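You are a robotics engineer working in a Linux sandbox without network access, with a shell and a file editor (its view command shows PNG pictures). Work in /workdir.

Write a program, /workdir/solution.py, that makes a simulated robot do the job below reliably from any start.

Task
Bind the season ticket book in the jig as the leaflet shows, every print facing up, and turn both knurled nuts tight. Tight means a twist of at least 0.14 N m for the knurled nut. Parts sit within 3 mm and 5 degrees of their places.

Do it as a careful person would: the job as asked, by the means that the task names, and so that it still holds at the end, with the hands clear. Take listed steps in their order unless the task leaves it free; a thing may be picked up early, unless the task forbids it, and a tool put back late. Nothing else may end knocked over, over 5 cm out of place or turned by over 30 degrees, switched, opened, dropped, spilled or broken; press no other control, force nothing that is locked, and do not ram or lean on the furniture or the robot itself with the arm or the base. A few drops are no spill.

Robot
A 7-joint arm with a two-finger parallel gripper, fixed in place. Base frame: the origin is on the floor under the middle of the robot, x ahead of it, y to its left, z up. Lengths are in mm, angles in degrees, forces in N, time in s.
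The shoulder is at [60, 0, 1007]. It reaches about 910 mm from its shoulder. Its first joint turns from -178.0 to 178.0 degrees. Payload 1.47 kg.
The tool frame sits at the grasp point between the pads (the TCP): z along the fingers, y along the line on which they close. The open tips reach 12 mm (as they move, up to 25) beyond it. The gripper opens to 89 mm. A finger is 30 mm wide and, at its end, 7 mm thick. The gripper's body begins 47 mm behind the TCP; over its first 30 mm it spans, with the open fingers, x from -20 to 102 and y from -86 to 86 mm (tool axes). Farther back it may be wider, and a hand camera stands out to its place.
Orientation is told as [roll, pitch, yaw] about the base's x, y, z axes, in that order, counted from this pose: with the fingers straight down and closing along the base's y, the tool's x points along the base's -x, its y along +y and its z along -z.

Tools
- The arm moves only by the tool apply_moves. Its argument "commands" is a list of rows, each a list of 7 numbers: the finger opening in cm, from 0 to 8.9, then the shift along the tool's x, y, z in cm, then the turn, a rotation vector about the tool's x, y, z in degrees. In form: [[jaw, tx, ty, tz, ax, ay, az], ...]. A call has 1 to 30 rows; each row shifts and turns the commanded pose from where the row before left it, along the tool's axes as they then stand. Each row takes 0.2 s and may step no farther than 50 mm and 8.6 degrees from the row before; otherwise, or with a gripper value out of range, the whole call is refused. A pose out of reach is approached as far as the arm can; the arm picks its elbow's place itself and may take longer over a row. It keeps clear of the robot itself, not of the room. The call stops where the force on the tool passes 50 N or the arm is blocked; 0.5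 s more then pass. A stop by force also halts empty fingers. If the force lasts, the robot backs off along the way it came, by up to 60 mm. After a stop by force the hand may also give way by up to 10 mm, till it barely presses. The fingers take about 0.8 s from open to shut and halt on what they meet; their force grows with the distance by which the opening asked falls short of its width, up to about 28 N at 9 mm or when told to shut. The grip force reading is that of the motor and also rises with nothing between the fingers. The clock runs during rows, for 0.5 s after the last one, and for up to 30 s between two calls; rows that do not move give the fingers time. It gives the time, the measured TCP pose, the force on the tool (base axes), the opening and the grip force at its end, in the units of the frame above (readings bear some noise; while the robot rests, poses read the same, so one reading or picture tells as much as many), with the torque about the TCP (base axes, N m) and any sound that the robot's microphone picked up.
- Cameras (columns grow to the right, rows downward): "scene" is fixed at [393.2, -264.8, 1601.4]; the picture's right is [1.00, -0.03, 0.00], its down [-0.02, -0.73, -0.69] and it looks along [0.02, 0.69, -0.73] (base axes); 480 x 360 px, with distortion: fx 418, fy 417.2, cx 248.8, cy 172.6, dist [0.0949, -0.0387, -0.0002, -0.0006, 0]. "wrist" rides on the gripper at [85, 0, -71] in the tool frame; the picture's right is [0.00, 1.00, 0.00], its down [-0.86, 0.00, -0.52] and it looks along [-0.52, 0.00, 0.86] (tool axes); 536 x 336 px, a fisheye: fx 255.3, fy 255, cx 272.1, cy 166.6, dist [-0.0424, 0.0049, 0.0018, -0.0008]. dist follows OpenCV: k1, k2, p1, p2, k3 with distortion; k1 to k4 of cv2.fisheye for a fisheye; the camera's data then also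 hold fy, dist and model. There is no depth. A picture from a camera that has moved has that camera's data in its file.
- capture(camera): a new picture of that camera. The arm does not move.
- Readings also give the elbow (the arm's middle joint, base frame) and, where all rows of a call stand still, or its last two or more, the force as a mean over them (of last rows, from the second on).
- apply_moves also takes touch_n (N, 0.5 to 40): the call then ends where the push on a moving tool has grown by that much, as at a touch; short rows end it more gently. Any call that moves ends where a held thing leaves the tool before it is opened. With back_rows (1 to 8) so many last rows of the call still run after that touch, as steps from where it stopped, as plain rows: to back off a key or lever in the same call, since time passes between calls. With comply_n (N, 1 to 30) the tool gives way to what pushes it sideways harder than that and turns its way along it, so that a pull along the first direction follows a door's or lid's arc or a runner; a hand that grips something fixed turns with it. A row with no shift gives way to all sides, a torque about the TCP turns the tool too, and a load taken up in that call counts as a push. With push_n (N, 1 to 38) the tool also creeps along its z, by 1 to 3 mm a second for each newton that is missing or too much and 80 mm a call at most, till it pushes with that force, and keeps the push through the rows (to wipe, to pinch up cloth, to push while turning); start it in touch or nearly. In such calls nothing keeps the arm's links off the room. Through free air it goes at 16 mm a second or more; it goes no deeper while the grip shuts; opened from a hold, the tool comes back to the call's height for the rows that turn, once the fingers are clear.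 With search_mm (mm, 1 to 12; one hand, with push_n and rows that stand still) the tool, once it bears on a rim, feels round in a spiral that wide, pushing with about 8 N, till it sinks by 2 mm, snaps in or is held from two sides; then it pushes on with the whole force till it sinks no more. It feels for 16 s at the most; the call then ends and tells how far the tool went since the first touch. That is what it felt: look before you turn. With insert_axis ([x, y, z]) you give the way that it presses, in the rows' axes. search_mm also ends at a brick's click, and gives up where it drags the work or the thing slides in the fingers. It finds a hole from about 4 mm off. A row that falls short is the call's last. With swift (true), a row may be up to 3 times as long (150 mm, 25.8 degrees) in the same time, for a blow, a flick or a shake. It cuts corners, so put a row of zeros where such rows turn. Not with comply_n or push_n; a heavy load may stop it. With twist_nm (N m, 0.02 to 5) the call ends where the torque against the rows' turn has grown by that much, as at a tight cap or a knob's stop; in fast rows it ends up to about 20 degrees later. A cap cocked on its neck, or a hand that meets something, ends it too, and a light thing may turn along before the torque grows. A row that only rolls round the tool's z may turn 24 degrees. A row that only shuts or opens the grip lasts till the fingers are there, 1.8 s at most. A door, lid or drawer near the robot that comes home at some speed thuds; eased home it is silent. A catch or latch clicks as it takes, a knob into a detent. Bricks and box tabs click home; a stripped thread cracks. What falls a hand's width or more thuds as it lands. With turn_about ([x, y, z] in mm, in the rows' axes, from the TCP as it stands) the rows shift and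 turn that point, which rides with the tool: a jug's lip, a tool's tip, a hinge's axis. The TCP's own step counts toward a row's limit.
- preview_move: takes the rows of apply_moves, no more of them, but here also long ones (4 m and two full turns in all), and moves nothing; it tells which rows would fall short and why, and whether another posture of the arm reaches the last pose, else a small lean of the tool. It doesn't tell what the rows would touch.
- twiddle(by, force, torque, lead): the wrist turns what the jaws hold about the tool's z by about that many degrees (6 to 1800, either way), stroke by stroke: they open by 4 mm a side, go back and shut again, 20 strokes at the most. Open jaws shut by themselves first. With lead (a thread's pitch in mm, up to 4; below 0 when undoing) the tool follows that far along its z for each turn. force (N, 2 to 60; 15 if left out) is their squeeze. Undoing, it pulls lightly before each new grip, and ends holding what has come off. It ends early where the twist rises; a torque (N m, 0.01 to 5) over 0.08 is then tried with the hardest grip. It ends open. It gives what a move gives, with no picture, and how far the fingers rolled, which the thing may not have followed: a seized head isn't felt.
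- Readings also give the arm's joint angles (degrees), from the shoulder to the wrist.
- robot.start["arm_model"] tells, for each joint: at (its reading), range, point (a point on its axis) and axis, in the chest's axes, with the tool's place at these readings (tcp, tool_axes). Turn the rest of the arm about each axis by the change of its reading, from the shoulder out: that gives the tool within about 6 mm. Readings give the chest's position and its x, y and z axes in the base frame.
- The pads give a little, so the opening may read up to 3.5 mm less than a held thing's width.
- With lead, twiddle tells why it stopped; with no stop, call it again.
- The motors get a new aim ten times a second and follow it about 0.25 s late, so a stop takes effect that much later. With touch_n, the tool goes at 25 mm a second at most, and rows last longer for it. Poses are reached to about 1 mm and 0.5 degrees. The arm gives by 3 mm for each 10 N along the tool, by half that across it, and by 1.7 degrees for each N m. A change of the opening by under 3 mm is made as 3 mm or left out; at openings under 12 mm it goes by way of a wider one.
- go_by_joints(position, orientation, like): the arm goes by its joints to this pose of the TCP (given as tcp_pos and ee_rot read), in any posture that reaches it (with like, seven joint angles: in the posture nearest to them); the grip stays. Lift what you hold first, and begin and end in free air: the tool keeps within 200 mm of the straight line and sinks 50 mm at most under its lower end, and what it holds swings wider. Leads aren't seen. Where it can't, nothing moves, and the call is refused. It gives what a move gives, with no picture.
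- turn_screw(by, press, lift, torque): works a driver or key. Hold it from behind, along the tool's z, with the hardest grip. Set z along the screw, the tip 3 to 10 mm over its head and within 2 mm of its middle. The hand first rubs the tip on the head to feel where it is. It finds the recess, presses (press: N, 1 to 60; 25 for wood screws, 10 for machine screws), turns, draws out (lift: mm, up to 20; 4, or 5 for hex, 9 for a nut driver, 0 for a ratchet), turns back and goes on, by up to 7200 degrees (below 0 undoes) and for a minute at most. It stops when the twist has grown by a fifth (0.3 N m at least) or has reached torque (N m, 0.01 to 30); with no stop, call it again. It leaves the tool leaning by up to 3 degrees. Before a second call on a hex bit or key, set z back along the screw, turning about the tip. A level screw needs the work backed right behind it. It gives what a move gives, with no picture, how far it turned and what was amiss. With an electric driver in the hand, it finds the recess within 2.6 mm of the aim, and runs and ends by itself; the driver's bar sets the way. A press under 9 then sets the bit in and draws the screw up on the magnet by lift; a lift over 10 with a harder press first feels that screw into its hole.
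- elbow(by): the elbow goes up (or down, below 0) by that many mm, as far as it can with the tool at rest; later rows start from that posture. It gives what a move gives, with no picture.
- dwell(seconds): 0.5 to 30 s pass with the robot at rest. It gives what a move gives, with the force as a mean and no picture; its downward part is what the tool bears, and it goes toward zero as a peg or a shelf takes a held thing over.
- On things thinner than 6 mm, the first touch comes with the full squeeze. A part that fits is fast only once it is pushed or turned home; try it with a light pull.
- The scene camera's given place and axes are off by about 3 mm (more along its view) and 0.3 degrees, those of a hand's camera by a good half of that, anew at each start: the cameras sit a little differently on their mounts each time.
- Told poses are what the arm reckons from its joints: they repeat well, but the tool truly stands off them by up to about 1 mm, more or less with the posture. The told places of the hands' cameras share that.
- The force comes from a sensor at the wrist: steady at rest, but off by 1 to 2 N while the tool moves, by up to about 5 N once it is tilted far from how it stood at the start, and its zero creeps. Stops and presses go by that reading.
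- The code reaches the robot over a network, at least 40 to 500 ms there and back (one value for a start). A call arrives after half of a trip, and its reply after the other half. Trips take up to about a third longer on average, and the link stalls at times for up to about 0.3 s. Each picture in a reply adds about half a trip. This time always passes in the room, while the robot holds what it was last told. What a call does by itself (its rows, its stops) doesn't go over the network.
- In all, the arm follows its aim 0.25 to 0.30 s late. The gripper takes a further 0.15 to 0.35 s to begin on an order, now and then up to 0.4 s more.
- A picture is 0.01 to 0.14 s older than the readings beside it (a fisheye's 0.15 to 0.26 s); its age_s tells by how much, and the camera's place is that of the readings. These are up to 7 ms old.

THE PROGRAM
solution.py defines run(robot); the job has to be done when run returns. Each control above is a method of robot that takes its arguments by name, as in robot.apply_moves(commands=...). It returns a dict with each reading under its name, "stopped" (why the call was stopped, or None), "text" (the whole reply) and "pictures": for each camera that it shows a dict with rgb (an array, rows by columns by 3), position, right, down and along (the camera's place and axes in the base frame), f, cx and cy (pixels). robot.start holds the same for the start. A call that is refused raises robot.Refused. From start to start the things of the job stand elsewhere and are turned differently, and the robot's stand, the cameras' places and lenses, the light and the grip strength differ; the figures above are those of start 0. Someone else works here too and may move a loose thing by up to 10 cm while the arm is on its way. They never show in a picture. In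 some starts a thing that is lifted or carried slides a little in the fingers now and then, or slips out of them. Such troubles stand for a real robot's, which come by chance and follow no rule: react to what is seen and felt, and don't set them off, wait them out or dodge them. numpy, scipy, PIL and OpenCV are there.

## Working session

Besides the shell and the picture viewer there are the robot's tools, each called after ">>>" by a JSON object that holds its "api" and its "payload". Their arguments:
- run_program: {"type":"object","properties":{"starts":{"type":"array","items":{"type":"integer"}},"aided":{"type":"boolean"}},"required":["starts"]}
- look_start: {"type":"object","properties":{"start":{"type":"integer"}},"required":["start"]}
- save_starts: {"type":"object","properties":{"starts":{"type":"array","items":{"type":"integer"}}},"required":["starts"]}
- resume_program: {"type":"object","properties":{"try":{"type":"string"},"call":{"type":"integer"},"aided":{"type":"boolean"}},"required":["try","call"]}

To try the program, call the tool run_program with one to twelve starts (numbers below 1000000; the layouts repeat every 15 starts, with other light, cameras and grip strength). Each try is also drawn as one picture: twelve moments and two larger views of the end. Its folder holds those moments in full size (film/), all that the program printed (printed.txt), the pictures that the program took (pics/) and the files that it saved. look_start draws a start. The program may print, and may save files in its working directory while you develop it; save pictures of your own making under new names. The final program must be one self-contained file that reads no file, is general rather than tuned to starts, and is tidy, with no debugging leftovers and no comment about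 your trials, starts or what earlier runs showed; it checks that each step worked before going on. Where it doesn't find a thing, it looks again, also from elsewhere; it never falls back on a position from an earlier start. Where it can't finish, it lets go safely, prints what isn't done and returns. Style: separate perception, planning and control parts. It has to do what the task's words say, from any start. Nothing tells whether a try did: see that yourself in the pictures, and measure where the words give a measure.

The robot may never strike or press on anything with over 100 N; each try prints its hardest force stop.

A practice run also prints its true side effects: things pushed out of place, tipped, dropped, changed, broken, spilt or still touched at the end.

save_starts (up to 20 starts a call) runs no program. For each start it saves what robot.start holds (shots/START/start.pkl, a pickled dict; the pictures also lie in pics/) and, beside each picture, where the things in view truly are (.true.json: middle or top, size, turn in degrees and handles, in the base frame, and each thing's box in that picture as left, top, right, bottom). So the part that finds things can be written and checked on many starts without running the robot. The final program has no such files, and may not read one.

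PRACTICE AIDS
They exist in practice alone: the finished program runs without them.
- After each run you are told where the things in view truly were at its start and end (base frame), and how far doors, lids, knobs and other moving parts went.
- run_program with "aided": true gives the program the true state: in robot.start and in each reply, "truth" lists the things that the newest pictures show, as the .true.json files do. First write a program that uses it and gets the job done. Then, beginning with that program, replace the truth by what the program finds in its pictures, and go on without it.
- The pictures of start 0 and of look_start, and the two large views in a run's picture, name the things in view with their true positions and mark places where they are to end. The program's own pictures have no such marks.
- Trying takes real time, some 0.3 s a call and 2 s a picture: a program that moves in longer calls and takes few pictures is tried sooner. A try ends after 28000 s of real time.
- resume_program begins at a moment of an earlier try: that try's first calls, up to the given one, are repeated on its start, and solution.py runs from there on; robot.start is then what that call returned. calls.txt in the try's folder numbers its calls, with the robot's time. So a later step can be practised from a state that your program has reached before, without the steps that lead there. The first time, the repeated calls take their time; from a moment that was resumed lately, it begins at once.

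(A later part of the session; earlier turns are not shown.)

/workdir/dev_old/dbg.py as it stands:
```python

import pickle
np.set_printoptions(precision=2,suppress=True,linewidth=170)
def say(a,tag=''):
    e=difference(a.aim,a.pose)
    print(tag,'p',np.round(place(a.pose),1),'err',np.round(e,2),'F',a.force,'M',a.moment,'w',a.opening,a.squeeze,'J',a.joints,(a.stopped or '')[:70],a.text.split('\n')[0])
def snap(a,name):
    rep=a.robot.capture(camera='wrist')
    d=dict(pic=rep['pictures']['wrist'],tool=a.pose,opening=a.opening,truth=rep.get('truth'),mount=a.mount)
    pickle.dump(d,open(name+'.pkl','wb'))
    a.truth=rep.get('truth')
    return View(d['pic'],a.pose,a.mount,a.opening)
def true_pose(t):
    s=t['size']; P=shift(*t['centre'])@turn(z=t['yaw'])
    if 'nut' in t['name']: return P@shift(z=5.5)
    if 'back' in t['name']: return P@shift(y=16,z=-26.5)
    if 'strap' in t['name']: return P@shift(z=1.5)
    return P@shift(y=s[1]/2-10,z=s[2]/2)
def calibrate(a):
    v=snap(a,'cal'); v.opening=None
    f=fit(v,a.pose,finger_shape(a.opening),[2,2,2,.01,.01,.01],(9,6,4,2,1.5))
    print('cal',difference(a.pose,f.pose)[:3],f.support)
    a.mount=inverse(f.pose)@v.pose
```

```bash
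cd /workdir; cat dev/job.py
```

```text
class Job:
    """Binds the book, step by step."""

    def __init__(self, robot):
        self.arm = Arm(robot)
        scene = camera_pose(robot.start["pictures"]["scene"])
        self.ahead = bearing(scene @ shift(z=(TABLE - scene[2, 3]) / scene[2, 2]))
        self.views, self.emptied, self.surveys = [], [], 0
        self.free_ribs, self.free_table = [], []
        self.jig = self.posts = self.stack = self.top = None
        self.part = self.held = None
        self.again, self.misses = False, 0

    # Looking

    def survey(self):
        """Look over the table from above, each time from somewhat different places."""
        D.tag = 'survey'  #dbg
        aside, inward = ((0, 0), (10, 40), (-10, 20))[self.surveys % 3]
        self.surveys += 1
        self.arm.jaw = FULL_OPENING
        self.views, self.emptied = [], []
        for direction, radius in ((-32, 560), (0, 560), (32, 560), (32, 440), (0, 440), (-32, 440)):
            self.arm.travel(viewpoint(self.ahead + aside + direction, radius - inward))
            self.views.append(self.arm.look())

    def look_at_jig(self, jig):
        D.tag = 'jig'  #dbg
        self.arm.travel(jig @ shift(x=20, z=100) @ FINGERS_DOWN)
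        return self.arm.look()

    def locate(self, part):
        """Find a part and measure it from close above. Returns its pose and the grasp to take it by."""
        for search in range(3):
            if search or not self.views:
                self.survey()
            guesses = find(part, self.views, self.emptied, self.jig, self.stack or 0.0, self.again or search > 0)
            for guess in islice(guesses, 3):
                say(part.name, 'lead', place(guess @ middle(part)), heading(guess), slope(guess), np.array(find.last))  #dbg
                found = self.close_in(part, guess)
                if found:
                    return found
        raise Trouble(f"the {part.name} was not found within reach")

    def close_in(self, part, guess):
        """Hover over a part until two views agree on its pose. Returns that pose and a grasp, or None."""
        D.tag = part.name.split()[0]  #dbg
        for _ in range(3):
            grasps = grasps_of(part, guess, self.jig, self.stack)
            if not grasps:
                return None
            grasp = grasps[self.misses % len(grasps)]
            self.arm.jaw = grasp.jaw or FULL_OPENING
            self.arm.travel(hover(part, guess @ grasp.tool))
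            pose = measure(self.arm.look(), part, guess)
            if pose is None:
                return None
            if near(guess, pose, 8.0, 8.0):
                return pose, grasp
            guess = pose
        return None

    def look_at_held(self):
        """Measure where the held part is in the hand. Returns the view."""
        view = self.arm.look()
        pose = measure_held(view, self.part, self.arm.pose @ self.held)
        if pose is None or not self.holding():
            raise Trouble(f"the {self.part.name} is not in the hand as it should be")
        self.held = inverse(self.arm.pose) @ pose
        return view

    # Taking and putting down

    def holding(self):
        return self.part is not None and abs(self.arm.opening - grip_width(self.part)) < 3.5

    def tool_for(self, pose):
        """The tool pose that puts the held part at a pose."""
        return pose @ inverse(self.held)

    def take(self, part, pose, grasp):
        """Grip a part and lift it. A take counts as a miss until the part has come up."""
        arm, target = self.arm, pose @ grasp.tool
        self.misses += 1
        arm.settle(target @ shift(z=-36.0 if part is BACK_COVER else -16.0))
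        if not arm.move(target, step=4.0, touch_n=3.0):
            short = difference(arm.pose, target)[2]
            say('  short', short, state(arm))  #dbg
            growth = tip_depth(grip_width(part)) - tip_depth(grasp.jaw)
            if short + growth > OVERHANG + max(0.5 * min(part.thickness, 6.0), 1.5):
                raise Trouble(f"something is in the way of the fingers at the {part.name}")
            arm.move(arm.pose @ shift(z=-growth - 0.2))
        arm.grip(0.0)
        self.part, self.held = part, inverse(arm.pose) @ pose
        say('  grip', state(arm))  #dbg
        if not (self.holding() and arm.move(raised(arm.aim, 25.0), step=10.0) and self.holding()):
            raise Trouble(f"the {part.name} did not come up with the hand")
        self.misses = 0
        self.emptied.append(place(pose @ middle(part)))
        if grasp.direct and part in SHEETS and on_ribs(part, pose):
            self.free_ribs.append(at_height(level(pose @ middle(part)), TABLE + RIB_HEIGHT))
        if grasp.direct and part is NUT and underside(part, pose) < TABLE + 3.0:
            self.free_table.append(at_height(level(pose), TABLE))

    def draw_clear(self, part, pose, touch):
        """Set the shut fingers on a sheet and draw it away from the jig."""
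        arm, target = self.arm, pose @ touch.tool
        arm.press(target @ shift(z=tip_depth(0.0) + 5.0), 4.0)
        say('  drag from', difference(target, arm.pose)[:3], state(arm))  #dbg
        arm.move(shift(*way_clear(self.jig, place(target))) @ arm.aim, step=2.0, push_n=4.0)
        say('  drag to', difference(target, arm.pose)[:3], state(arm))  #dbg
        self.views, self.misses = [], 0

    def fetch(self, part):
        """Get a part into the hand. One that can't be gripped properly where it lies is first brought elsewhere."""
        for _ in range(4):
            pose, grasp = self.locate(part)
            if grasp.jaw:
                break
            self.draw_clear(part, pose, grasp)
        else:
            raise Trouble(f"the {part.name} does not come clear")
        self.take(part, pose, grasp)
        if not grasp.direct:
            if part is not NUT:
                self.look_at_held()
            found = self.close_in(part, self.put_aside())
            if not (found and found[1].direct):
                raise Trouble(f"the {part.name} is not where it was put")
            self.take(part, *found)

    def put_aside(self):
        """Lay the held part on a place that has become free, or in front of the jig. Returns its pose there."""
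        arm, part = self.arm, self.part
        places = self.free_table if part is NUT else self.free_ribs
        spot = places[0] if places else at_height(self.jig @ shift(y=-110.0), TABLE)
        poses = [spot @ turn(z=angle) @ shift(z=part.thickness) @ inverse(middle(part))
                 for angle in range(0, 360, 45 if part is NUT else 180)]
        pose = min(poses, key=lambda p: (not reachable(self.tool_for(p)),
                                         abs(wrist_spin(self.tool_for(p)) - wrist_spin(arm.pose))))
        arm.travel(self.tool_for(raised(pose, 20.0)))
        arm.lower(22.0)
        say('  put aside', difference(pose, self.arm.pose @ self.held), state(self.arm))  #dbg
        self.release()
        return pose

    def release(self):
        self.arm.grip(grip_width(self.part) + 12.0)
        self.part = None

    def recover(self):
        """Get the hand empty and clear after a step that went wrong."""
        if self.holding():
            self.put_aside()
        else:
            self.arm.grip(min(self.arm.opening + 12.0, FULL_OPENING))
        self.arm.rise()
        self.part, self.views = None, []

    # The jig and the back cover

    def find_jig(self):
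        """Get the first views, correct the camera's mount by them, and measure the jig."""
        self.arm.reposture(viewpoint(self.ahead - 32, 450, 1060, 0))
        self.survey()
        self.arm.mount = shift(*-np.median([mount_error(view) for view in self.views], 0)) @ self.arm.mount
        for view in self.views:
            view.pose = view.tool @ self.arm.mount
        guess = find_jig(self.views)
        self.jig = None if guess is None else measure_jig(self.look_at_jig(guess), guess)
        if self.jig is None:
            raise Trouble("the jig was not found")

    def seat_cover(self):
        arm, seat = self.arm, self.jig @ SEAT
        self.stack = None
        self.fetch(BACK_COVER)
        arm.travel(self.tool_for(raised(seat, 16.0)))
        self.look_at_held()
        arm.settle(self.tool_for(raised(seat, 11.0)))
        arm.lower(13.0, step=1.5)
        say('  cover at', difference(seat, arm.pose @ self.held), state(arm))  #dbg
        if (arm.pose @ self.held)[2, 3] > seat[2, 3] + 3.0:
            arm.feel()
            say('  felt', difference(seat, arm.pose @ self.held), state(arm))  #dbg
        self.release()
        self.posts = measure_cover(self.look_at_jig(self.jig), seat)
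        if self.posts is None:
            raise Trouble("the back cover does not lie in the jig")
        self.top = self.bed(seat[2, 3] + 0.7, 2.0)
        self.stack = 0.0

    def bed(self, expected, tolerance):
        """Press the book down between its posts, and rub it down if it is too high. Returns the height of its top."""
        for rubs in range(4):
            top = self.arm.press(at_height(self.posts, expected) @ FINGERS_DOWN, 6.0)
            say('  bed', top - expected, state(self.arm))  #dbg
            if top < expected + 0.55 * tolerance or rubs == 3:
                break
            self.arm.feel(2.0 + rubs)
        if abs(top - expected) > tolerance:
            raise Trouble(f"the top of the book is {top - expected:+.0f} mm from where it should be")
        return top

    # The sheets

    def thread(self):
        """Bring the held sheet down over the posts, as far as the finger tips let it go."""
        arm, part = self.arm, self.part
        over = shift(z=POST_HEIGHT + part.thickness + 4.0)
        arm.travel(self.tool_for(self.posts @ shift(y=-35.0) @ over))
        posts = measure_posts(self.look_at_held(), self.posts)
        if posts is not None:
            self.posts = posts
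        arm.settle(self.tool_for(self.posts @ over))
        floor = self.posts[2, 3] + self.stack

        def room():
            return min(arm.pose[2, 3] - tip_depth(arm.opening), underside(part, arm.pose @ self.held)) - floor

        for _ in range(3):
            before = room()
            arm.lower(before + 2.0)
            say('  lower: room', room(), 'below tips', self.posts[2, 3] + POST_HEIGHT - (arm.pose @ self.held)[2, 3] + part.thickness, state(arm))  #dbg
            if room() > 2.5 and self.holding():
                arm.feel()
                say('  feel: room', room(), difference(self.posts, arm.pose @ self.held)[:2], state(arm))  #dbg
            if room() <= 2.5 or not self.holding():
                return True
            if room() > before - 1.5:
                break
        return False

    def add_sheet(self, part):
        self.fetch(part)
        if not any(self.thread() for _ in range(3)):
            raise Trouble(f"the {part.name} does not go over the posts")
        self.release()
        self.top = self.bed(self.top + part.thickness, 1.4)
        self.stack += part.thickness

    # The nuts

    def at_post(self, x, tips):
        """The tool pose on a post's axis with the finger tips at a height over the strap."""
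        return self.posts @ shift(x=x, z=self.stack + tips + tip_depth(2 * NUT_RADIUS)) @ FINGERS_DOWN

    def has_nut(self, x):
        """Close the fingers round a post to tell whether there is a nut on it."""
        arm = self.arm
        arm.jaw = 2 * NUT_RADIUS + 12.0
        arm.travel(self.at_post(x, 25.0))
        arm.move(self.at_post(x, NUT_CLEARANCE), step=4.0, touch_n=3.0)
        arm.grip(2 * NUT_RADIUS - 8.0)
        found = abs(arm.opening - 2 * NUT_RADIUS) < 3.5
        arm.grip(2 * NUT_RADIUS + 12.0)
        return found

    def turn_nut(self, by):
        """Turn the nut that is between the fingers. Returns whether it has come tight."""
        tight = self.arm.twist(by)
        if self.arm.opening < 2 * NUT_RADIUS:
            raise Trouble("the nut has come off the post")
        return tight

    def start_nut(self, x):
        """Lower a nut till the post's tip is in its bore, and give it its first turn. Once in, it is never lifted."""
        arm = self.arm
        self.fetch(NUT)
        on_tip = self.at_post(x, POST_HEIGHT - self.stack + 2.0)
        for offset in ((0, 0), (2, 0), (-1, 2), (-1, -2)):
            arm.travel(raised(on_tip, 8.0))
            arm.settle(raised(on_tip @ shift(*offset), 6.0))
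            arm.lower(12.0, touch=2.0, step=1.5)
            first = depth = on_tip[2, 3] - arm.pose[2, 3]
            say('  touch', difference(on_tip, arm.pose), state(arm))  #dbg
            if depth < NUT_ENTRY and self.holding():
                arm.feel(3.0)
                depth = on_tip[2, 3] - arm.pose[2, 3]
                say('  felt', difference(on_tip, arm.pose), state(arm))  #dbg
            if not self.holding():
                break
            if max(depth, depth - first) >= NUT_ENTRY:
                arm.move(at_height(on_tip, arm.aim[2, 3]))
                self.part = None
                self.turn_nut(360)
                say('  twist', difference(self.at_post(x, NUT_CLEARANCE), arm.pose), state(arm))  #dbg
                return
        raise Trouble("the nut does not go onto the post")

    def add_nut(self, x):
        arm = self.arm
        if not (self.again and self.has_nut(x)):
            self.start_nut(x)
        for _ in range(8):
            arm.move(moved_to(level(arm.aim) @ turn(x=180), place(self.at_post(x, NUT_CLEARANCE))))
            tight = self.turn_nut(720)
            say('  twist', difference(self.at_post(x, NUT_CLEARANCE), arm.pose), arm.reply.get('fingers rolled'), arm.reply.get('strokes'), state(arm))  #dbg
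            if tight:
                break
        else:
            raise Trouble("the nut does not come tight")
        seated = self.posts @ shift(x=x, z=self.stack + NUT.thickness) @ FINGERS_DOWN
        height = arm.press(seated, 6.0) - self.top
        say('  nut top', height, state(arm))  #dbg
        if abs(height - NUT.thickness - 0.8) > 1.5:
            self.bed(self.top, 2.0)
            raise Trouble("the nut does not sit on the strap")

    # The whole job

    def steps(self):
        """What is to be done, in order: each step's name, its method and that method's arguments."""
        return [("find the jig", self.find_jig), ("lay the back cover into the jig", self.seat_cover),
                *((f"put on the {part.name}", self.add_sheet, part) for part in SHEETS),
                ("tighten the first nut", self.add_nut, -POST_X), ("tighten the second nut", self.add_nut, POST_X)]

    def attempt(self, step, *arguments):
        """Do a step, and begin it anew if it goes wrong. Returns what kept it from being done, or None."""
        self.again, self.misses = False, 0
        for _ in range(ATTEMPTS):
            try:
                if self.again:
                    self.recover()
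                return step(*arguments)
            except Trouble as trouble:
                say('TROUBLE', trouble, state(self.arm))  #dbg
                self.again, reason = True, str(trouble)
        return reason

    def leave(self):
        """Put down whatever is still held and lift the open hand clear."""
        try:
            self.recover()
            self.arm.jaw = FULL_OPENING
            self.arm.rise(1000.0)
        except Trouble as trouble:
            print(f"The hand could not be cleared: {trouble}.")


def run(robot):
    robot = Spy(robot)  #dbg
    job = Job(robot)
    steps = job.steps()
    for index, (_, step, *arguments) in enumerate(steps):
        reason = job.attempt(step, *arguments)
        if reason:
            print(f"Stopped, because {reason}. Not done: {', '.join(name for name, *_ in steps[index:])}.")
            break
    else:
        print("The book is bound and both nuts are tight.")
    job.leave()
    job.arm.look()  #dbg
```

```bash
cd /workdir; cat dev/plan.py dev/arm.py
```

```text
# ---------------------------------------------------------------------------------------------------------------
# Planning
# ---------------------------------------------------------------------------------------------------------------

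CARRY_HEIGHT = 855.0
LONGEST_STRETCH, WIDEST_SPIN = 642.0, 155.0
OVERHANG, STEEPEST_GRASP = 6.0, 16.0
Grasp = namedtuple("Grasp", "tool jaw direct")


def bearing(pose):
    return float(np.degrees(np.arctan2(pose[1, 3] - SHOULDER[1], pose[0, 3] - SHOULDER[0])))


def wrist_spin(pose):
    """About the angle of the last joint at a tool pose."""
    return wrap(bearing(pose) - heading(pose))


def stretch(pose):
    """Distance from the shoulder to the wrist that a tool pose asks for."""
    flange = place(pose) - 247.0 * pose[:3, 2] - SHOULDER
    along = flange @ pose[:3, 2]
    return float(np.hypot(along, np.sqrt(flange @ flange - along ** 2) - 76.0))


def reachable(pose):
    return max(stretch(pose), stretch(raised(pose, 60.0))) < LONGEST_STRETCH and abs(wrist_spin(pose)) < WIDEST_SPIN


def line(start, end, step):
    """Poses along the straight way from start to end, at most a step apart."""
    rotation = difference(start, end)[3:]
    way = place(end) - place(start)
    count = int(max(1, np.ceil(np.linalg.norm(way) / step), np.ceil(np.linalg.norm(rotation) / 8.0)))
    return [shift(*way * t) @ start @ turn(*rotation * t) for t in np.arange(1, count + 1) / count]


def swing(start, end, step=45.0):
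    """Poses from start to end, turning the wrist the way that its range allows."""
    spin = wrist_spin(start), wrist_spin(end)
    yaw = bearing(start) - spin[0], bearing(start) + wrap(bearing(end) - bearing(start)) - spin[1]
    lean = [difference(turn(z=y) @ turn(x=180), shift(*-place(p)) @ p)[3:] for y, p in zip(yaw, (start, end))]
    way = place(end) - place(start)
    count = int(max(1, np.ceil(np.linalg.norm(way) / step),
                    np.ceil(np.hypot(yaw[1] - yaw[0], np.linalg.norm(lean[1] - lean[0])) / 7.5)))
    return [shift(*place(start) + way * t) @ turn(z=yaw[0] + (yaw[1] - yaw[0]) * t) @ turn(x=180)
            @ turn(*lean[0] + (lean[1] - lean[0]) * t) for t in np.arange(1, count + 1) / count]


def route(start, end):
    """Up to carrying height, across, and down."""
    high = [at_height(pose, max(CARRY_HEIGHT, pose[2, 3])) for pose in (start, end)]
    return line(start, high[0], 25.0) + swing(*high) + line(high[1], end, 25.0)


def viewpoint(direction, radius, height=1045.0, lean=30.0):
    """A tool pose from which the hand's camera looks down on the table."""
    return shift(*SHOULDER[:2]) @ turn(z=direction) @ shift(x=radius, z=height) @ turn(x=180) @ turn(y=lean)


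def sheet_grasps(part):
    """Grasps by the long edges. Those near an end, with the hand leaning, are for parts that lie far off."""
    for offset, lean in ((0, 0), (0, 4), (49, 8), (49, 15), (49, 22), (49, 30), (49, 38)):
        for side in (1, -1):
            if offset and side == part.tab:
                continue
            tips = shift(x=side * offset, z=7.5 * np.sin(np.radians(lean)) - part.thickness - OVERHANG)
            hand = turn(z=90 - 90 * side) @ FINGERS_DOWN @ turn(y=lean) @ shift(z=-tip_depth(width(part) - 2))
            yield Grasp(middle(part) @ tips @ hand, width(part) + 12.0, offset == 0)


def cover_grasps():
    for side in (1, -1):
        yield Grasp(shift(x=side * POST_X, z=POST_HEIGHT - 8.0) @ turn(z=90 - 90 * side) @ FINGERS_DOWN, 40.0, True)


def nut_grasps(pose, jig):
    """Grasps from straight above, first those that keep the camera on the robot's side, away from the leaflets.
    Those with the edges of the pads are for a nut that lies close to the jig."""
    hands = [turn(z=heading(jig) + angle) @ turn(x=180) for angle in range(0, 360, 30)]
    hands.sort(key=lambda hand: -abs(wrist_spin(moved_to(hand, place(pose)))))
    for offset in (0.0, 8.0, -8.0):
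        for hand in hands:
            tool = turn(z=-heading(pose)) @ hand @ shift(x=offset, z=NUT.thickness - 2.0 - tip_depth(2 * NUT_RADIUS))
            yield Grasp(tool, 2 * NUT_RADIUS + 12.0, offset == 0)


def touches(part, pose, jig):
    """Ways to set the shut fingers on a sheet's face, in order to draw it along."""
    for x, y in ((0, 0), (0, -0.3), (0, 0.3), (-0.25, 0), (0.25, 0)):
        spot = place(pose @ middle(part) @ shift(x=x * part.length, y=y * width(part)))
        for angle in (0, 180, 270):
            tool = moved_to(jig @ turn(z=angle) @ FINGERS_DOWN, spot) @ shift(z=-tip_depth(0.0))
            yield Grasp(inverse(pose) @ tool, 0.0, False)


def way_clear(jig, spot):
    """The shift that draws a thing at this spot away from the jig, forward unless it lies behind it."""
    x, y, _ = transform(inverse(jig), spot)
    return jig[:3, 1] * (25.0 if y > 30 and abs(x) < 110 else -55.0)


def block(pose, xs, ys, zs):
    """Points that fill a box."""
    axes = (np.linspace(low, high, int((high - low) / 5) + 2) for low, high in (xs, ys, zs))
    return transform(pose, np.stack(np.meshgrid(*axes), -1).reshape(-1, 3))


def jig_points(jig, stack):
    """Points that stand for the jig and for the book in it, if there is one yet."""
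    points = [block(jig, (-95, 95), (-42, 42), (-JIG_FLOOR, 0)), block(jig, (-83, 83), (-35, 35), (0, JIG_WALL))]
    if stack is not None:
        points.append(block(jig, *zip(*book_box(stack))))
        points += [block(jig @ SEAT, (x - 10, x + 10), (-10, 10), (0, POST_HEIGHT)) for x in (-POST_X, POST_X)]
    return np.concatenate(points)


def collides(tool, opening, points):
    local = transform(inverse(tool), points)
    return any(((local > low) & (local < high)).all(1).any() for low, high in [*hand_boxes(opening), CAMERA_BOX])


def hover(part, tool):
    """Where the tool waits and looks before it goes down to a grasp."""
    return raised(tool, 58.0 if part is BACK_COVER else 45.0)


def grasps_of(part, pose, jig, stack):
    """The grasps that the arm can reach and hover over, in the order in which to try them. For a sheet that has come
    off its ribs, and leans or is hemmed in, they include a touch with the shut fingers."""
    obstacles = jig_points(jig, stack)

    def sort_out(grasps):
        grasps = [grasp for grasp in grasps if reachable(pose @ grasp.tool)
                  and not collides(hover(part, pose @ grasp.tool), grasp.jaw, obstacles)]
        clashes = [collides(pose @ grasp.tool, grasp.jaw, obstacles) for grasp in grasps]
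        return ([grasp for grasp, clash in zip(grasps, clashes) if clash == kind] for kind in (False, True))

    if part not in SHEETS:
        clear, hemmed = sort_out(nut_grasps(pose, jig) if part is NUT else cover_grasps())
        return clear + hemmed
    clear, hemmed = sort_out(sheet_grasps(part) if slope(pose) < STEEPEST_GRASP else [])
    if on_ribs(part, pose) and clear:
        return clear
    free_touches, hemmed_touches = sort_out(touches(part, pose, jig))
    return clear[:1] + (free_touches + hemmed_touches)[:1] + clear[1:2] + hemmed[:1]

# ---------------------------------------------------------------------------------------------------------------
# Control
# ---------------------------------------------------------------------------------------------------------------

ATTEMPTS = 8
TIGHT = 0.2
NUT_ENTRY, NUT_CLEARANCE = 2.3, 4.0


class Trouble(Exception):
    """A step has not worked out."""


class Arm:
    """Moves the tool to poses of the base frame and keeps track of the pose last commanded."""

    def __init__(self, robot):
        self.robot = robot
        self.aim = np.eye(4)
        self.read(robot.start)
        self.mount = inverse(self.pose) @ camera_pose(robot.start["pictures"]["wrist"])
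        self.jaw = FULL_OPENING

    def read(self, reply):
        self.pose = shift(*reply["tcp_pos"])
        self.pose[:3, :3] = Rotation.from_euler("xyz", reply["ee_rot"], degrees=True).as_matrix()
        self.pose = self.pose @ FINGERS_DOWN
        self.opening = float(reply["grip_width"])
        self.stopped = reply.get("stopped") or ""
        self.reply = reply  #dbg
        if self.stopped or not near(self.aim, self.pose, 1.8, 0.9):
            self.aim = self.pose

    def call(self, control, **arguments):
        """Use one of the robot's controls. Returns whether nothing stopped it."""
        try:
            self.read(control(**arguments))
        except self.robot.Refused as refusal:
            self.aim = self.pose
            raise Trouble(f"a move was refused: {refusal}") from None
        return not self.stopped

    def look(self):
        picture = self.robot.capture(camera="wrist")["pictures"]["wrist"]
        keep(self, picture)  #dbg
        return View(picture, self.pose, self.mount, self.opening)

    def follow(self, path, rest=1, **options):
        """Run through closely spaced poses. Returns whether nothing stopped the tool."""
        poses = [self.aim, *path] + [path[-1]] * rest
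        steps = [difference(a, b) for a, b in zip(poses, poses[1:])]
        rows = [[self.jaw / 10, *(step[:3] / 10).tolist(), *step[3:].tolist()] for step in steps]
        for first in range(0, len(rows), 30):
            self.aim = poses[min(first + 30, len(rows))]
            if not self.call(self.robot.apply_moves, commands=rows[first:first + 30], **options):
                return False
        return True

    def move(self, target, step=25.0, rest=1, **options):
        return self.follow(line(self.aim, target, step), rest, **options)

    def travel(self, target):
        if not self.follow(route(self.aim, target), rest=2):
            raise Trouble("the arm was stopped on its way: " + self.stopped)

    def rise(self, height=CARRY_HEIGHT):
        self.move(at_height(self.aim, max(self.aim[2, 3], height)), step=15.0)

    def settle(self, target):
        """Go to a pose in free air as exactly as the arm can."""
        self.move(target, step=15.0)
        for _ in range(3):
            if near(self.pose, target, 0.3, 0.25):
                break
            self.aim = self.pose
            self.move(target)

    def lower(self, by, touch=3.0, step=4.0):
        """Go straight down till something is touched. Returns whether the way was free."""
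        return self.move(raised(self.aim, -by), step, touch_n=touch)

    def feel(self, radius=2.0):
        """Push lightly and circle, so that what is under the tool finds its way over a rim."""
        self.follow([self.aim], push_n=4.0, search_mm=radius)

    def press(self, target, force):
        """Press lightly with the shut fingers on what lies about a pose. Returns the height of their tips."""
        self.rise()
        self.jaw = 0.0
        self.travel(at_height(target, CARRY_HEIGHT))
        self.lower(CARRY_HEIGHT - tip_depth(0.0) - target[2, 3] + 3.0)
        self.follow([self.aim], rest=4, push_n=force)
        return self.pose[2, 3] - tip_depth(0.0)

    def grip(self, jaw):
        self.jaw = float(jaw)
        self.follow([self.aim])

    def twist(self, by):
        """Turn a nut on its thread. Returns whether it has come tight."""
        self.call(self.robot.twiddle, by=by, force=15.0, torque=TIGHT, lead=THREAD_PITCH)
        self.aim, self.jaw = self.pose, self.opening
        return "rose to the torque asked" in self.stopped

    def reposture(self, target):
        """Go to a pose in the plain posture: elbow up, the arm in one upright plane."""
        like = [bearing(target), 10.0, 0.0, 100.0, 0.0, 70.0, wrist_spin(target)]
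        angles = Rotation.from_matrix((target @ FINGERS_DOWN)[:3, :3]).as_euler("xyz", degrees=True)
        self.aim = target
        self.call(self.robot.go_by_joints, position=place(target).tolist(), orientation=angles.tolist(), like=like)
```

```bash
cd /workdir; cat dev/chaos.py dev/c1.py; sed -n 1,110p runs/031_start16/log.txt | cut -c1-220
```

```text
def tell(job,name):
    for t in (D.truth['things'] if isinstance(D.truth,dict) else D.truth or []):
        if t['name']==name: say('   TRUTH',name,transform(inverse(job.jig),t['centre']),'yaw',wrap(t['yaw']-heading(job.jig)),'tilt',t.get('tilt'))
def chaos(robot,DROPS,tighten=False):
    robot=Spy(robot); job=Job(robot); arm=job.arm
    fetch=job.fetch; todo=list(DROPS); survey=job.survey; cur=[None]
    def fetch2(part):
        fetch(part); cur[0]=part
        for d in todo:
            if part.name.startswith(d[0]):
                todo.remove(d); _,x,y,yaw,z=d
                P=job.jig@SEAT@shift(x,y)@turn(z=yaw)
                T=job.tool_for(P)
                if not reachable(at_height(T,855)): T=job.tool_for(P@turn(z=180))
                arm.travel(at_height(T,855) if z is None else raised(T,POST_HEIGHT+part.thickness+z))
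                arm.grip(grip_width(part)+10); say('DROP',d)
                raise Trouble('dropped')
    def survey2():
        survey()
        if cur[0]: tell(job,cur[0].name)
    job.fetch=fetch2; job.survey=survey2
    if not tighten:
        job.add_nut=lambda x: job.start_nut(x)
    global ATTEMPTS
    ATTEMPTS=4
    for name,step,*a in job.steps():
        r=job.attempt(step,*a); say('STEP',name,r)
        if r:
            print('FAILED',name,r)
            if 'cover' in name and 'back' in name: return
            job.recover()
    job.leave()
def run(robot):
    chaos(robot,[('back',-100,-40,0,None),('green',0,-35,0,4),('orange',-90,-30,10,None),('blue',130,-60,0,None),('black',20,-140,0,None),('pink',0,-35,0,4),('yellow',60,-45,0,None),('purple',0,0,0,4),('white',0,-35,0,4),('front',-60,-20,0,None),('binding',0,-35,0,4),('knurled',-45,-25,0,None),('knurled',70,-72,0,None)])
[15 p7 41s] jig [395.81 396.62 753.03] -45.09 0.9
[15 p7 41s] STEP find the jig None
[15 p7 41s] back cover lead [231.87 526.58 755.24] -36.41 5.22 [0.81 0.68 1.16]
[17 p8 50s]   measure [-2.65 -2.04  1.82 -5.1   3.16  0.79] 0.74 1.34 mis 0.16
[23 p8 63s]   grip z 806.2 F [-0.2, 0.3, -0.2] w 6.1 J [ 61  28   6 106  -3  46 -75] 
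[26 p8 69s] DROP ('back', -100, -40, 0, None)
[26 p8 69s] TROUBLE dropped z 854.1 F [0.3, 0.0, 0.0] w 16.0 J [ 52  14   3 118   0  47 -77] 
[40 p14 96s]    TRUTH back cover [-89.14 -56.31  30.  ] yaw -6.91 tilt 25
[40 p14 96s] back cover lead [301.15 431.58 757.66] -52.52 0.09 [0.94 0.68 1.17]
[42 p15 113s]   measure [ 3.63 -4.09  2.71 23.26  0.72  0.99] 0.8 1.25 mis 0.29
[44 p16 117s]   measure [-1.53  2.48  5.49  1.57  2.66 -2.31] 0.89 1.36 mis 0.23
[49 p16 129s]   grip z 807.1 F [-0.4, -0.2, -0.4] w 6.1 J [ 60   9 -10 146 -41   0 -34] 
[52 p17 134s]   held [-3.78 -0.78 -2.49  1.42  3.18 -1.88] 0.64 moved 0.29
[52 p17 134s] TROUBLE the back cover is not in the hand as it should be z 837.4 F [-1.4, -0.9, 24.8] w 0.0 J [ 49  22  -5 110   3  46 -92] 
[66 p23 163s]    TRUTH back cover [-1.55 -1.01 33.  ] yaw 0.09 tilt 3
[66 p23 163s] back cover lead [393.9  398.59 756.1 ] -44.99 2.53 [1.11 0.88 1.51]
[68 p24 180s]   measure [-0.72 -0.47  1.54 -1.54  0.96 -0.12] 0.86 1.39 mis 0.15
[74 p24 193s]   grip z 804.4 F [-0.4, -0.2, 0.7] w 6.1 J [ 56  24 -12 113  12  42 -99] 
[77 p25 198s]   held [-0.15 -0.35  0.03 -1.12 -0.44  0.19] 0.84 moved -0.0
[82 p25 207s]   cover at [-0.37  0.67  1.26 -0.06  0.31 -0.1 ] z 804.1 F [-0.3, 0.5, 0.5] w 6.1 J [ 57  24 -14 114   9  41 -97] row 10: touch
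[85 p26 211s]   seated [-0.35  0.24  3.11  1.15 -0.54  0.02] 0.82
[89 p26 223s]   bed 0.4 z 780.6 F [-2.0, -2.1, 6.4] w 0.0 J [ 60  28 -11 112   8  39 -91] 
[89 p26 223s] STEP lay the back cover into the jig None
[89 p26 223s] green ticket pad lead [530.26 241.78 761.2 ] -46.21 0.15 [1.21 1.   1.83]
[91 p27 232s]   measure [-0.8  -0.09  0.4  -0.05  0.05 -0.1 ] 0.96 1.8 mis 0.15
[97 p27 244s]   grip z 772.4 F [-0.2, 0.1, 0.3] w 52.0 J [  42   28  -15  114   12   38 -115] 
[100 p27 251s] DROP ('green', 0, -35, 0, 4)
[100 p27 251s] TROUBLE dropped z 832.5 F [-0.3, 0.1, -0.3] w 61.6 J [ 59  13  -9 123   3  43 -88] 
[114 p33 279s]    TRUTH green ticket pad [  0.64 -44.14   4.  ] yaw 0.09 tilt 32
[114 p33 279s] green ticket pad lead [360.47 366.88 761.59] -45.17 0.45 [0.93 0.7  1.32]
[116 p34 295s]   measure [ 3.73 -2.56  6.36 32.66 -0.48  0.24] 0.97 1.55 mis 0.23
[118 p35 300s]   measure [ 0.04 -0.   -0.04 -0.17  0.14 -0.08] 1.0 1.66 mis 0.23
[122 p35 313s]   drag from [-1.12 -1.34 -1.6 ] z 785.4 F [-1.8, -3.0, 5.1] w 0.0 J [ 73  19 -23 127  13  35 -94] 
[123 p35 320s]   drag to [ -0.83 -55.87  19.45] z 764.5 F [1.4, 2.1, 4.6] w 0.0 J [ 74  14 -22 139  11  27 -92] 
[135 p41 344s]    TRUTH green ticket pad [ -0.06 -44.85   4.  ] yaw 0.09 tilt 32
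[135 p41 344s] green ticket pad lead [363.28 364.46 757.22] -45.21 33.47 [1.12 0.9  1.48]
[137 p42 360s]   measure [-0.01  0.38  1.41 -1.27  0.46 -0.15] 1.0 1.65 mis 0.23
[141 p42 374s]   drag from [ 0.52 -2.35 -1.45] z 784.9 F [-1.2, -0.9, 2.6] w 0.0 J [ 80  21 -30 126  17  38 -97] 
[142 p42 381s]   drag to [  0.8  -57.47  19.97] z 764.7 F [0.9, 1.3, 3.2] w 0.0 J [ 82  15 -29 138  16  30 -96] 
[154 p48 405s]    TRUTH green ticket pad [ -0.06 -44.85   4.  ] yaw 0.09 tilt 32
[154 p48 405s] green ticket pad lead [362.3  364.83 763.4 ] 134.83 30.25 [1.11 0.78 1.2 ]
[156 p49 422s]   measure [  -0.34  -29.53   -3.15   -1.93   -3.33 -179.05] 1.0 1.66 mis 0.22
[158 p50 426s]   measure [ 0.2   0.01  0.2  -0.02  0.08 -0.16] 1.0 1.66 mis 0.21
[162 p50 440s]   drag from [-0.11 -1.46 -1.41] z 785.0 F [-1.5, -1.3, 4.5] w 0.0 J [  86   22  -36  126   21   37 -100] 
[163 p50 447s]   drag to [  0.86 -55.98  19.31] z 764.3 F [1.6, 1.9, 4.0] w 0.0 J [ 88  16 -35 139  20  29 -98] 
[175 p56 471s]    TRUTH green ticket pad [ -0.77 -45.56   4.  ] yaw 0.09 tilt 31
[175 p56 471s] green ticket pad lead [362.85 364.84 758.06] -45.09 31.76 [1.04 0.9  1.49]
[177 p57 488s]   measure [ 0.33 -0.43  0.87 -0.11  0.34 -0.2 ] 1.0 1.66 mis 0.22
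[181 p57 502s]   drag from [ 0.31 -0.69 -2.49] z 785.6 F [-1.4, -1.3, 2.3] w 0.0 J [  98   26  -48  126   31   40 -107] 
[182 p57 508s]   drag to [  0.08 -54.39  18.82] z 764.4 F [1.9, 1.7, 3.9] w 0.0 J [ 101   20  -48  138   30   31 -106] 
[182 p57 508s] TROUBLE the green ticket pad does not come clear z 764.4 F [1.9, 1.7, 3.9] w 0.0 J [ 101   20  -48  138   30   31 -106] 
[196 p63 536s]    TRUTH green ticket pad [ -0.06 -46.26   4.  ] yaw 0.09 tilt 31
[196 p63 536s] green ticket pad lead [362.11 364.39 756.89] -45.09 31.94 [1.13 0.88 1.47]
[198 p64 552s]   measure [ 0.32  0.3   1.26 -0.6   0.47 -0.32] 0.96 1.62 mis 0.23
[202 p64 566s]   drag from [ 1.19 -1.91 -1.71] z 784.5 F [-1.0, -1.1, 2.6] w 0.0 J [ 168  -38 -115  124  -47   48  -51] 
[203 p64 573s]   drag to [  1.28 -58.26  18.89] z 764.5 F [1.2, 1.5, 3.0] w 0.0 J [ 161  -34 -113  136  -51   41  -47] 
[215 p70 598s]    TRUTH green ticket pad [ -0.06 -46.26   4.  ] yaw 0.09 tilt 31
[215 p70 598s] green ticket pad lead [361.71 362.04 762.07] -45.46 0.89 [1.09 0.59 1.22]
[217 p71 613s]   measure [-1.13 -1.47  4.07 30.98  0.94  0.12] 1.0 1.61 mis 0.23
[219 p72 618s]   measure [-0.24  0.38  0.44 -0.01  0.09 -0.03] 0.98 1.64 mis 0.23
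[223 p72 632s]   drag from [ 0.67  0.74 -2.93] z 785.9 F [-0.3, -1.3, 2.6] w 0.0 J [ 165  -43 -111  123  -54   52  -47] 
[224 p72 638s]   drag to [  0.77 -53.21  18.78] z 764.2 F [1.4, 1.8, 4.5] w 0.0 J [ 158  -40 -109  135  -58   45  -42] 
[236 p78 662s]    TRUTH green ticket pad [ -0.06 -46.26   4.  ] yaw 0.09 tilt 30
[236 p78 662s] green ticket pad lead [359.02 362.35 762.55] -45.13 0.34 [0.93 0.56 1.15]
[238 p79 675s]   measure [   4.54  -25.79  -16.81   -0.07    0.08 -179.97] 0.71 1.22 mis 0.24
[240 p80 679s]   measure [   3.9   -26.16   20.82   -0.49  -47.62 -173.49] 0.96 1.53 mis 0.21
[242 p81 683s]   measure [ 0.02 -0.15 -0.07  0.1   0.04  0.01] 1.0 1.66 mis 0.22
[246 p81 696s]   drag from [ 0.48 -0.89 -1.95] z 784.7 F [-2.7, -2.4, 4.8] w 0.0 J [ 162  -51 -106  123  -61   58  -43] 
[247 p81 703s]   drag to [  0.05 -56.72  18.45] z 764.2 F [1.1, 1.6, 2.6] w 0.0 J [ 154  -48 -104  134  -65   53  -39] 
[259 p87 726s]    TRUTH green ticket pad [ -0.77 -46.97   4.  ] yaw 0.09 tilt 30
[259 p87 726s] green ticket pad lead [359.94 364.54 761.69] -45.03 0.59 [1.08 0.61 1.25]
[261 p88 739s]   measure [ 1.65 -2.55  4.26 30.1  -0.57  0.11] 0.98 1.59 mis 0.22
[263 p89 743s]   measure [ 0.33  0.05 -0.16 -0.18 -0.07  0.03] 1.0 1.66 mis 0.22
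[267 p89 757s]   drag from [-0.63  0.23 -2.86] z 785.2 F [-1.6, -2.2, 4.4] w 0.0 J [ 160  -56 -102  122  -66   63  -41] 
[268 p89 764s]   drag to [ -0.35 -54.51  18.41] z 764.1 F [1.7, 2.0, 4.6] w 0.0 J [ 153  -54 -101  134  -70   58  -36] 
[268 p89 764s] TROUBLE the green ticket pad does not come clear z 764.1 F [1.7, 2.0, 4.6] w 0.0 J [ 153  -54 -101  134  -70   58  -36] 
[282 p95 793s]    TRUTH green ticket pad [ -0.06 -47.68   3.  ] yaw 0.09 tilt 30
[282 p95 793s] green ticket pad lead [361.18 363.29 756.97] 134.96 30.29 [1.1  0.78 1.22]
[284 p96 807s]   measure [  0.05 -31.82   0.98   0.17  -0.66 179.93] 0.98 1.64 mis 0.22
[286 p97 811s]   measure [0.29 0.27 0.32 0.19 0.03 0.03] 0.98 1.64 mis 0.22
[290 p97 824s]   drag from [ 0.08  0.73 -2.4 ] z 785.1 F [-1.5, -1.9, 4.2] w 0.0 J [159 -63 -99 121 -70  69 -39] 
[291 p97 831s]   drag to [  0.31 -54.63  18.21] z 764.3 F [1.6, 2.4, 4.3] w 0.0 J [151 -61 -99 133 -74  64 -35] 
[303 p103 855s]    TRUTH green ticket pad [ -0.06 -47.68   3.  ] yaw 0.09 tilt 29
[303 p103 855s] green ticket pad lead [360.53 363.28 757.36] -45.09 28.74 [1.03 0.9  1.51]
[305 p104 869s]   measure [ 0.48 -0.2   0.76  0.93  0.26 -0.24] 1.0 1.65 mis 0.22
[309 p104 882s]   drag from [-0.31  1.36 -3.28] z 785.5 F [-1.2, -1.5, 3.4] w 0.0 J [157 -69 -95 122 -76  73 -37] 
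[310 p104 889s]   drag to [  0.04 -53.92  16.72] z 764.6 F [1.4, 2.2, 3.7] w 0.0 J [150 -68 -96 134 -79  69 -33] 
[322 p110 913s]    TRUTH green ticket pad [ -0.76 -48.38   3.  ] yaw 0.09 tilt 29
[322 p110 913s] green ticket pad lead [360.46 363.08 756.76] -45.27 29.79 [1.16 0.9  1.5 ]
[324 p111 928s]   measure [ 0.12 -0.2   1.4  -0.72  0.72 -0.2 ] 0.95 1.59 mis 0.23
[328 p111 941s]   drag from [ 1.98 -1.08 -1.41] z 784.0 F [-1.1, -1.6, 3.4] w 0.0 J [158 -74 -94 121 -77  78 -37] 
[329 p111 948s]   drag to [  1.8  -55.71  18.78] z 764.5 F [1.3, 2.2, 3.8] w 0.0 J [150 -73 -94 133 -80  75 -33] 
[341 p117 972s]    TRUTH green ticket pad [ -0.06 -49.09   3.  ] yaw 0.09 tilt 28
[341 p117 972s] green ticket pad lead [360.66 361.44 755.81] -45.14 29.39 [1.15 0.92 1.52]
[343 p118 986s]   measure [-1.24  0.74  1.7  -0.59  0.54 -0.29] 0.98 1.63 mis 0.21
[347 p118 1000s]   drag from [ 1.79 -0.92 -1.49] z 783.8 F [-1.1, -1.9, 3.4] w 0.0 J [157 -79 -91 121 -80  83 -36] 
[348 p118 1006s]   drag to [  2.06 -56.16  18.29] z 764.6 F [1.7, 2.0, 3.7] w 0.0 J [150 -78 -93 133 -83  80 -32] 
[348 p118 1006s] TROUBLE the green ticket pad does not come clear z 764.6 F [1.7, 2.0, 3.7] w 0.0 J [150 -78 -93 133 -83  80 -32] 
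[348 p118 1006s] STEP put on the green ticket pad the green ticket pad does not come clear
[362 p124 1035s]    TRUTH green ticket pad [ -0.06 -49.09   3.  ] yaw 0.09 tilt 28
[362 p124 1035s] orange ticket pad lead [ 38.91 555.55 760.5 ] -35.7 0.2 [0.85 0.92 1.69]
[364 p125 1046s]   measure [ 0.24 -0.4   0.72 -0.05  0.17 -0.09] 0.96 1.77 mis 0.18
[370 p125 1058s]   grip z 771.7 F [-0.2, 0.2, -0.5] w 52.0 J [111  33 -20 107  16  41 -62] 
[373 p125 1065s] DROP ('orange', -90, -30, 10, None)
[373 p125 1065s] TROUBLE dropped z 855.0 F [-0.5, -0.3, -0.7] w 61.6 J [ 91  16 -32 118  11  47 -93] 
[387 p131 1092s]    TRUTH orange ticket pad [-89.17 -37.92  13.  ] yaw 6.09 tilt 13
[387 p131 1092s] orange ticket pad lead [304.48 434.68 765.13] -39.58 12.49 [0.93 0.88 1.54]
[389 p132 1104s]   measure [ 1.41 -0.44  2.89  0.43 -0.87  0.04] 0.93 1.62 mis 0.15
[394 p132 1113s]   short 15.64 z 782.0 F [-0.3, 0.1, -0.3] w 63.7 J [ 57  30  18 109 -35  56 138] row 2: touch
[394 p132 1113s] TROUBLE something is in the way of the fingers at the orange ticket pad z 782.0 F [-0.3, 0.1, -0.3] w 63.7 J [ 57  30  18 109 -35  56 138] row 2: touch
```

```bash
cd /workdir; cat dev/parts.py dev/hand.py dev/dbg.py; cat dev/geo.py
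```

```text
# ---------------------------------------------------------------------------------------------------------------
# The kit and the hand
# ---------------------------------------------------------------------------------------------------------------

Part = namedtuple("Part", "name colour thickness printed length front back tab",
                  defaults=(False, 140.0, -42.0, 10.0, 0))

BRASS, RED = (165, 120, 35), (125, 38, 42)
BACK_COVER = Part("back cover", RED, 3.0)
STRAP = Part("binding strap", BRASS, 3.0, False, 131.4, -8.7, 8.7)
NUT = Part("knurled nut", BRASS, 11.0, False, 20.0, -10.0, 10.0)
SHEETS = (Part("green ticket pad", (130, 188, 152), 6.0, True),
          Part("orange ticket pad", (220, 153, 80), 6.0, True),
          Part("blue ticket pad", (128, 175, 222), 6.0, True),
          Part("black divider", (34, 35, 39), 2.0, tab=1),
          Part("pink ticket pad", (223, 169, 188), 6.0, True),
          Part("yellow ticket pad", (222, 208, 108), 6.0, True),
          Part("purple ticket pad", (165, 134, 192), 6.0, True),
          Part("white divider", (225, 223, 222), 2.0, tab=-1),
          Part("front cover", RED, 3.0, True),
          STRAP)
PADS = [part for part in SHEETS if part.name.endswith("pad")]

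POST_X, POST_RADIUS, POST_HEIGHT, THREAD_LENGTH, THREAD_PITCH = 45.0, 3.0, 56.5, 12.0, 1.0
HOLE_RADIUS, NUT_RADIUS, NUT_BORE = 3.6, 10.0, 3.1
TABLE, RIB_HEIGHT, JIG_FLOOR, JIG_WALL = 740.0, 15.0, 12.0, 7.0
JIG_HEIGHT = TABLE + JIG_FLOOR
SEAT = shift(y=16.0, z=BACK_COVER.thickness)


def width(part):
    return part.back - part.front


def grip_width(part):
    return 2 * POST_RADIUS if part is BACK_COVER else width(part)


def middle(part):
    """From a part's frame to the middle of its top face."""
    return shift(y=(part.front + part.back) / 2)


def underside(part, pose):
    """Height of the middle of a part's lower face."""
    return (pose @ middle(part) @ shift(z=-part.thickness))[2, 3]


def on_ribs(part, pose):
    return slope(pose) < 3.0 and abs(underside(part, pose) - TABLE - RIB_HEIGHT) < 3.0


def book_box(stack):
    """The low and the high corner, in the jig's frame, of a book with a stack of this height on its back cover."""
    return np.array([-70.0, -26.0, 0.0]), np.array([70.0, 26.0, SEAT[2, 3] + stack])


def reversed_pose(part, pose):
    """The pose of a part that covers the same ground the other way round."""
    return pose @ middle(part) @ turn(z=180) @ inverse(middle(part))

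SHOULDER = np.array([60.0, 0.0, 1007.0])
LENS_CIRCLE = 262.0
FULL_OPENING = 89.0
CAMERA_BOX = ((0, -45, -110), (104, 45, -44))


def tip_depth(opening):
    """How far the finger tips reach beyond the TCP."""
    return float(np.interp(opening, [0, 12, 20, 30, 40, 52, 60, 70, 80, 89],
                           [24.5, 25.2, 25.2, 24.8, 24.0, 22.6, 21.1, 18.8, 15.8, 12.4]))


def hand_boxes(opening, pad=1.5):
    """Boxes in the tool frame that hold the fingers, their links and the palm."""
    half, tip = opening / 2, tip_depth(opening)
    boxes = [((-26, -54, -150), (26 + pad, 54, -46 + pad))]
    for inner, outer, top, bottom, width in ((half, half + 7, tip - 11, tip, 15), (half, half + 14, tip - 52, tip - 10, 16),
                                             (half - 3, half + 30, tip - 75, tip - 42, 16)):
        for side in (-1, 1):
            low, high = sorted((side * (inner - pad), side * (outer + pad)))
            boxes.append(((-width - pad, low, top), (width + pad, high, bottom + pad)))
    return boxes

import pickle
np.set_printoptions(precision=2,suppress=True,linewidth=190)
class D: n=0; tag=''; calls=0; truth=None; t=0
def keep(a,picture):
    D.n+=1
    pickle.dump(dict(pic=picture,tool=a.pose,opening=a.opening,mount=a.mount,truth=D.truth),open(f'{D.n:03d}_{D.tag}.pkl','wb'))
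def say(*x):
    x=[f'[{D.calls} p{D.n} {D.t:.0f}s]',*[round(float(v),2) if isinstance(v,(float,np.floating)) else v for v in x]]
    with open('log.txt','a') as f: print(*x,file=f)
    if x[1]=='TROUBLE': print(*x[:3])
def state(a):
    r=a.reply
    return f'z {a.pose[2,3]:.1f} F {r["wrist_force"]} w {a.opening} J {np.int32(r["joint angles"])} {a.stopped.replace("stopped in ","").split("; the commanded")[0].replace("the force on the tool changed by as much as was asked","touch")[:150]}'
class Spy:
    def __init__(s,r):
        s.r=r; s.start=r.start; s.Refused=r.Refused; D.truth=r.start.get('truth')
        if 'wrist' not in (s.start.get('pictures') or {}): s.start['pictures']=r.capture(camera='wrist')['pictures']
    def __getattr__(s,n):
        f=getattr(s.r,n)
        def g(**k):
            rep=f(**k); D.calls+=1; D.t=rep.get('time_s',D.t); D.truth=rep.get('truth',D.truth)
            for l in rep['text'].split('\n'):
                if 'sound' in l or 'heard' in l or 'microphone' in l: say('SOUND',l[:150])
            return rep
        return g
def true_pose(t):
    s=t['size']; P=shift(*t['centre'])@turn(z=t['yaw'])
    if 'nut' in t['name']: return P@shift(z=5.5)
    if 'back' in t['name']: return P@shift(y=16,z=-26.5)
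    if 'strap' in t['name']: return P@shift(z=1.5)
    return P@shift(y=s[1]/2-10,z=s[2]/2)
"""Bind the season ticket book: back cover into the jig, the sheets and the strap onto its posts, two nuts on top.

The file has four parts: geometry, perception, planning and control. Lengths are in mm, angles in degrees, and a
pose is a 4 x 4 matrix. The frame of a sheet, a cover or the strap lies on its top face, midway between its holes
(or posts), with x along its length and y towards the bound edge.
"""
from collections import namedtuple
from copy import copy
from itertools import islice

import cv2
import numpy as np
from scipy.spatial.transform import Rotation

# ---------------------------------------------------------------------------------------------------------------
# Geometry
# ---------------------------------------------------------------------------------------------------------------

FINGERS_DOWN = np.diag([-1.0, 1.0, -1.0, 1.0])


def shift(x=0.0, y=0.0, z=0.0):
    pose = np.eye(4)
    pose[:3, 3] = x, y, z
    return pose


def turn(x=0.0, y=0.0, z=0.0):
    """Pose that turns by the given rotation vector."""
    pose = np.eye(4)
    pose[:3, :3] = Rotation.from_rotvec([x, y, z], degrees=True).as_matrix()
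    return pose


def nudge(step):
    """Pose made of three shifts and a rotation vector."""
    return shift(*step[:3]) @ turn(*step[3:6])


def difference(a, b):
    """The step that leads from pose a to pose b, in the axes of a."""
    between = inverse(a) @ b
    return np.r_[between[:3, 3], Rotation.from_matrix(between[:3, :3]).as_rotvec(degrees=True)]


def near(a, b, distance, angle=180.0):
    step = difference(a, b)
    return np.linalg.norm(step[:3]) < distance and np.linalg.norm(step[3:]) < angle


def inverse(pose):
    result = np.eye(4)
    result[:3, :3] = pose[:3, :3].T
    result[:3, 3] = -pose[:3, :3].T @ pose[:3, 3]
    return result


def transform(pose, points):
    return np.asarray(points, float) @ pose[:3, :3].T + pose[:3, 3]


def place(pose):
    return pose[:3, 3].copy()


def heading(pose):
    return float(np.degrees(np.arctan2(pose[1, 0], pose[0, 0])))


def slope(pose):
    """Angle between the pose's z and the vertical."""
    return float(np.degrees(np.arccos(min(1.0, abs(pose[2, 2])))))


def level(pose):
    return shift(*place(pose)) @ turn(z=heading(pose))


def moved_to(pose, point):
    return shift(*point - place(pose)) @ pose


def raised(pose, by):
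    return shift(z=by) @ pose


def at_height(pose, z):
    return raised(pose, z - pose[2, 3])


def wrap(angle):
    return (angle + 180.0) % 360.0 - 180.0


def unit(vectors):
    return vectors / (np.linalg.norm(vectors, axis=-1, keepdims=True) + 1e-9)
```

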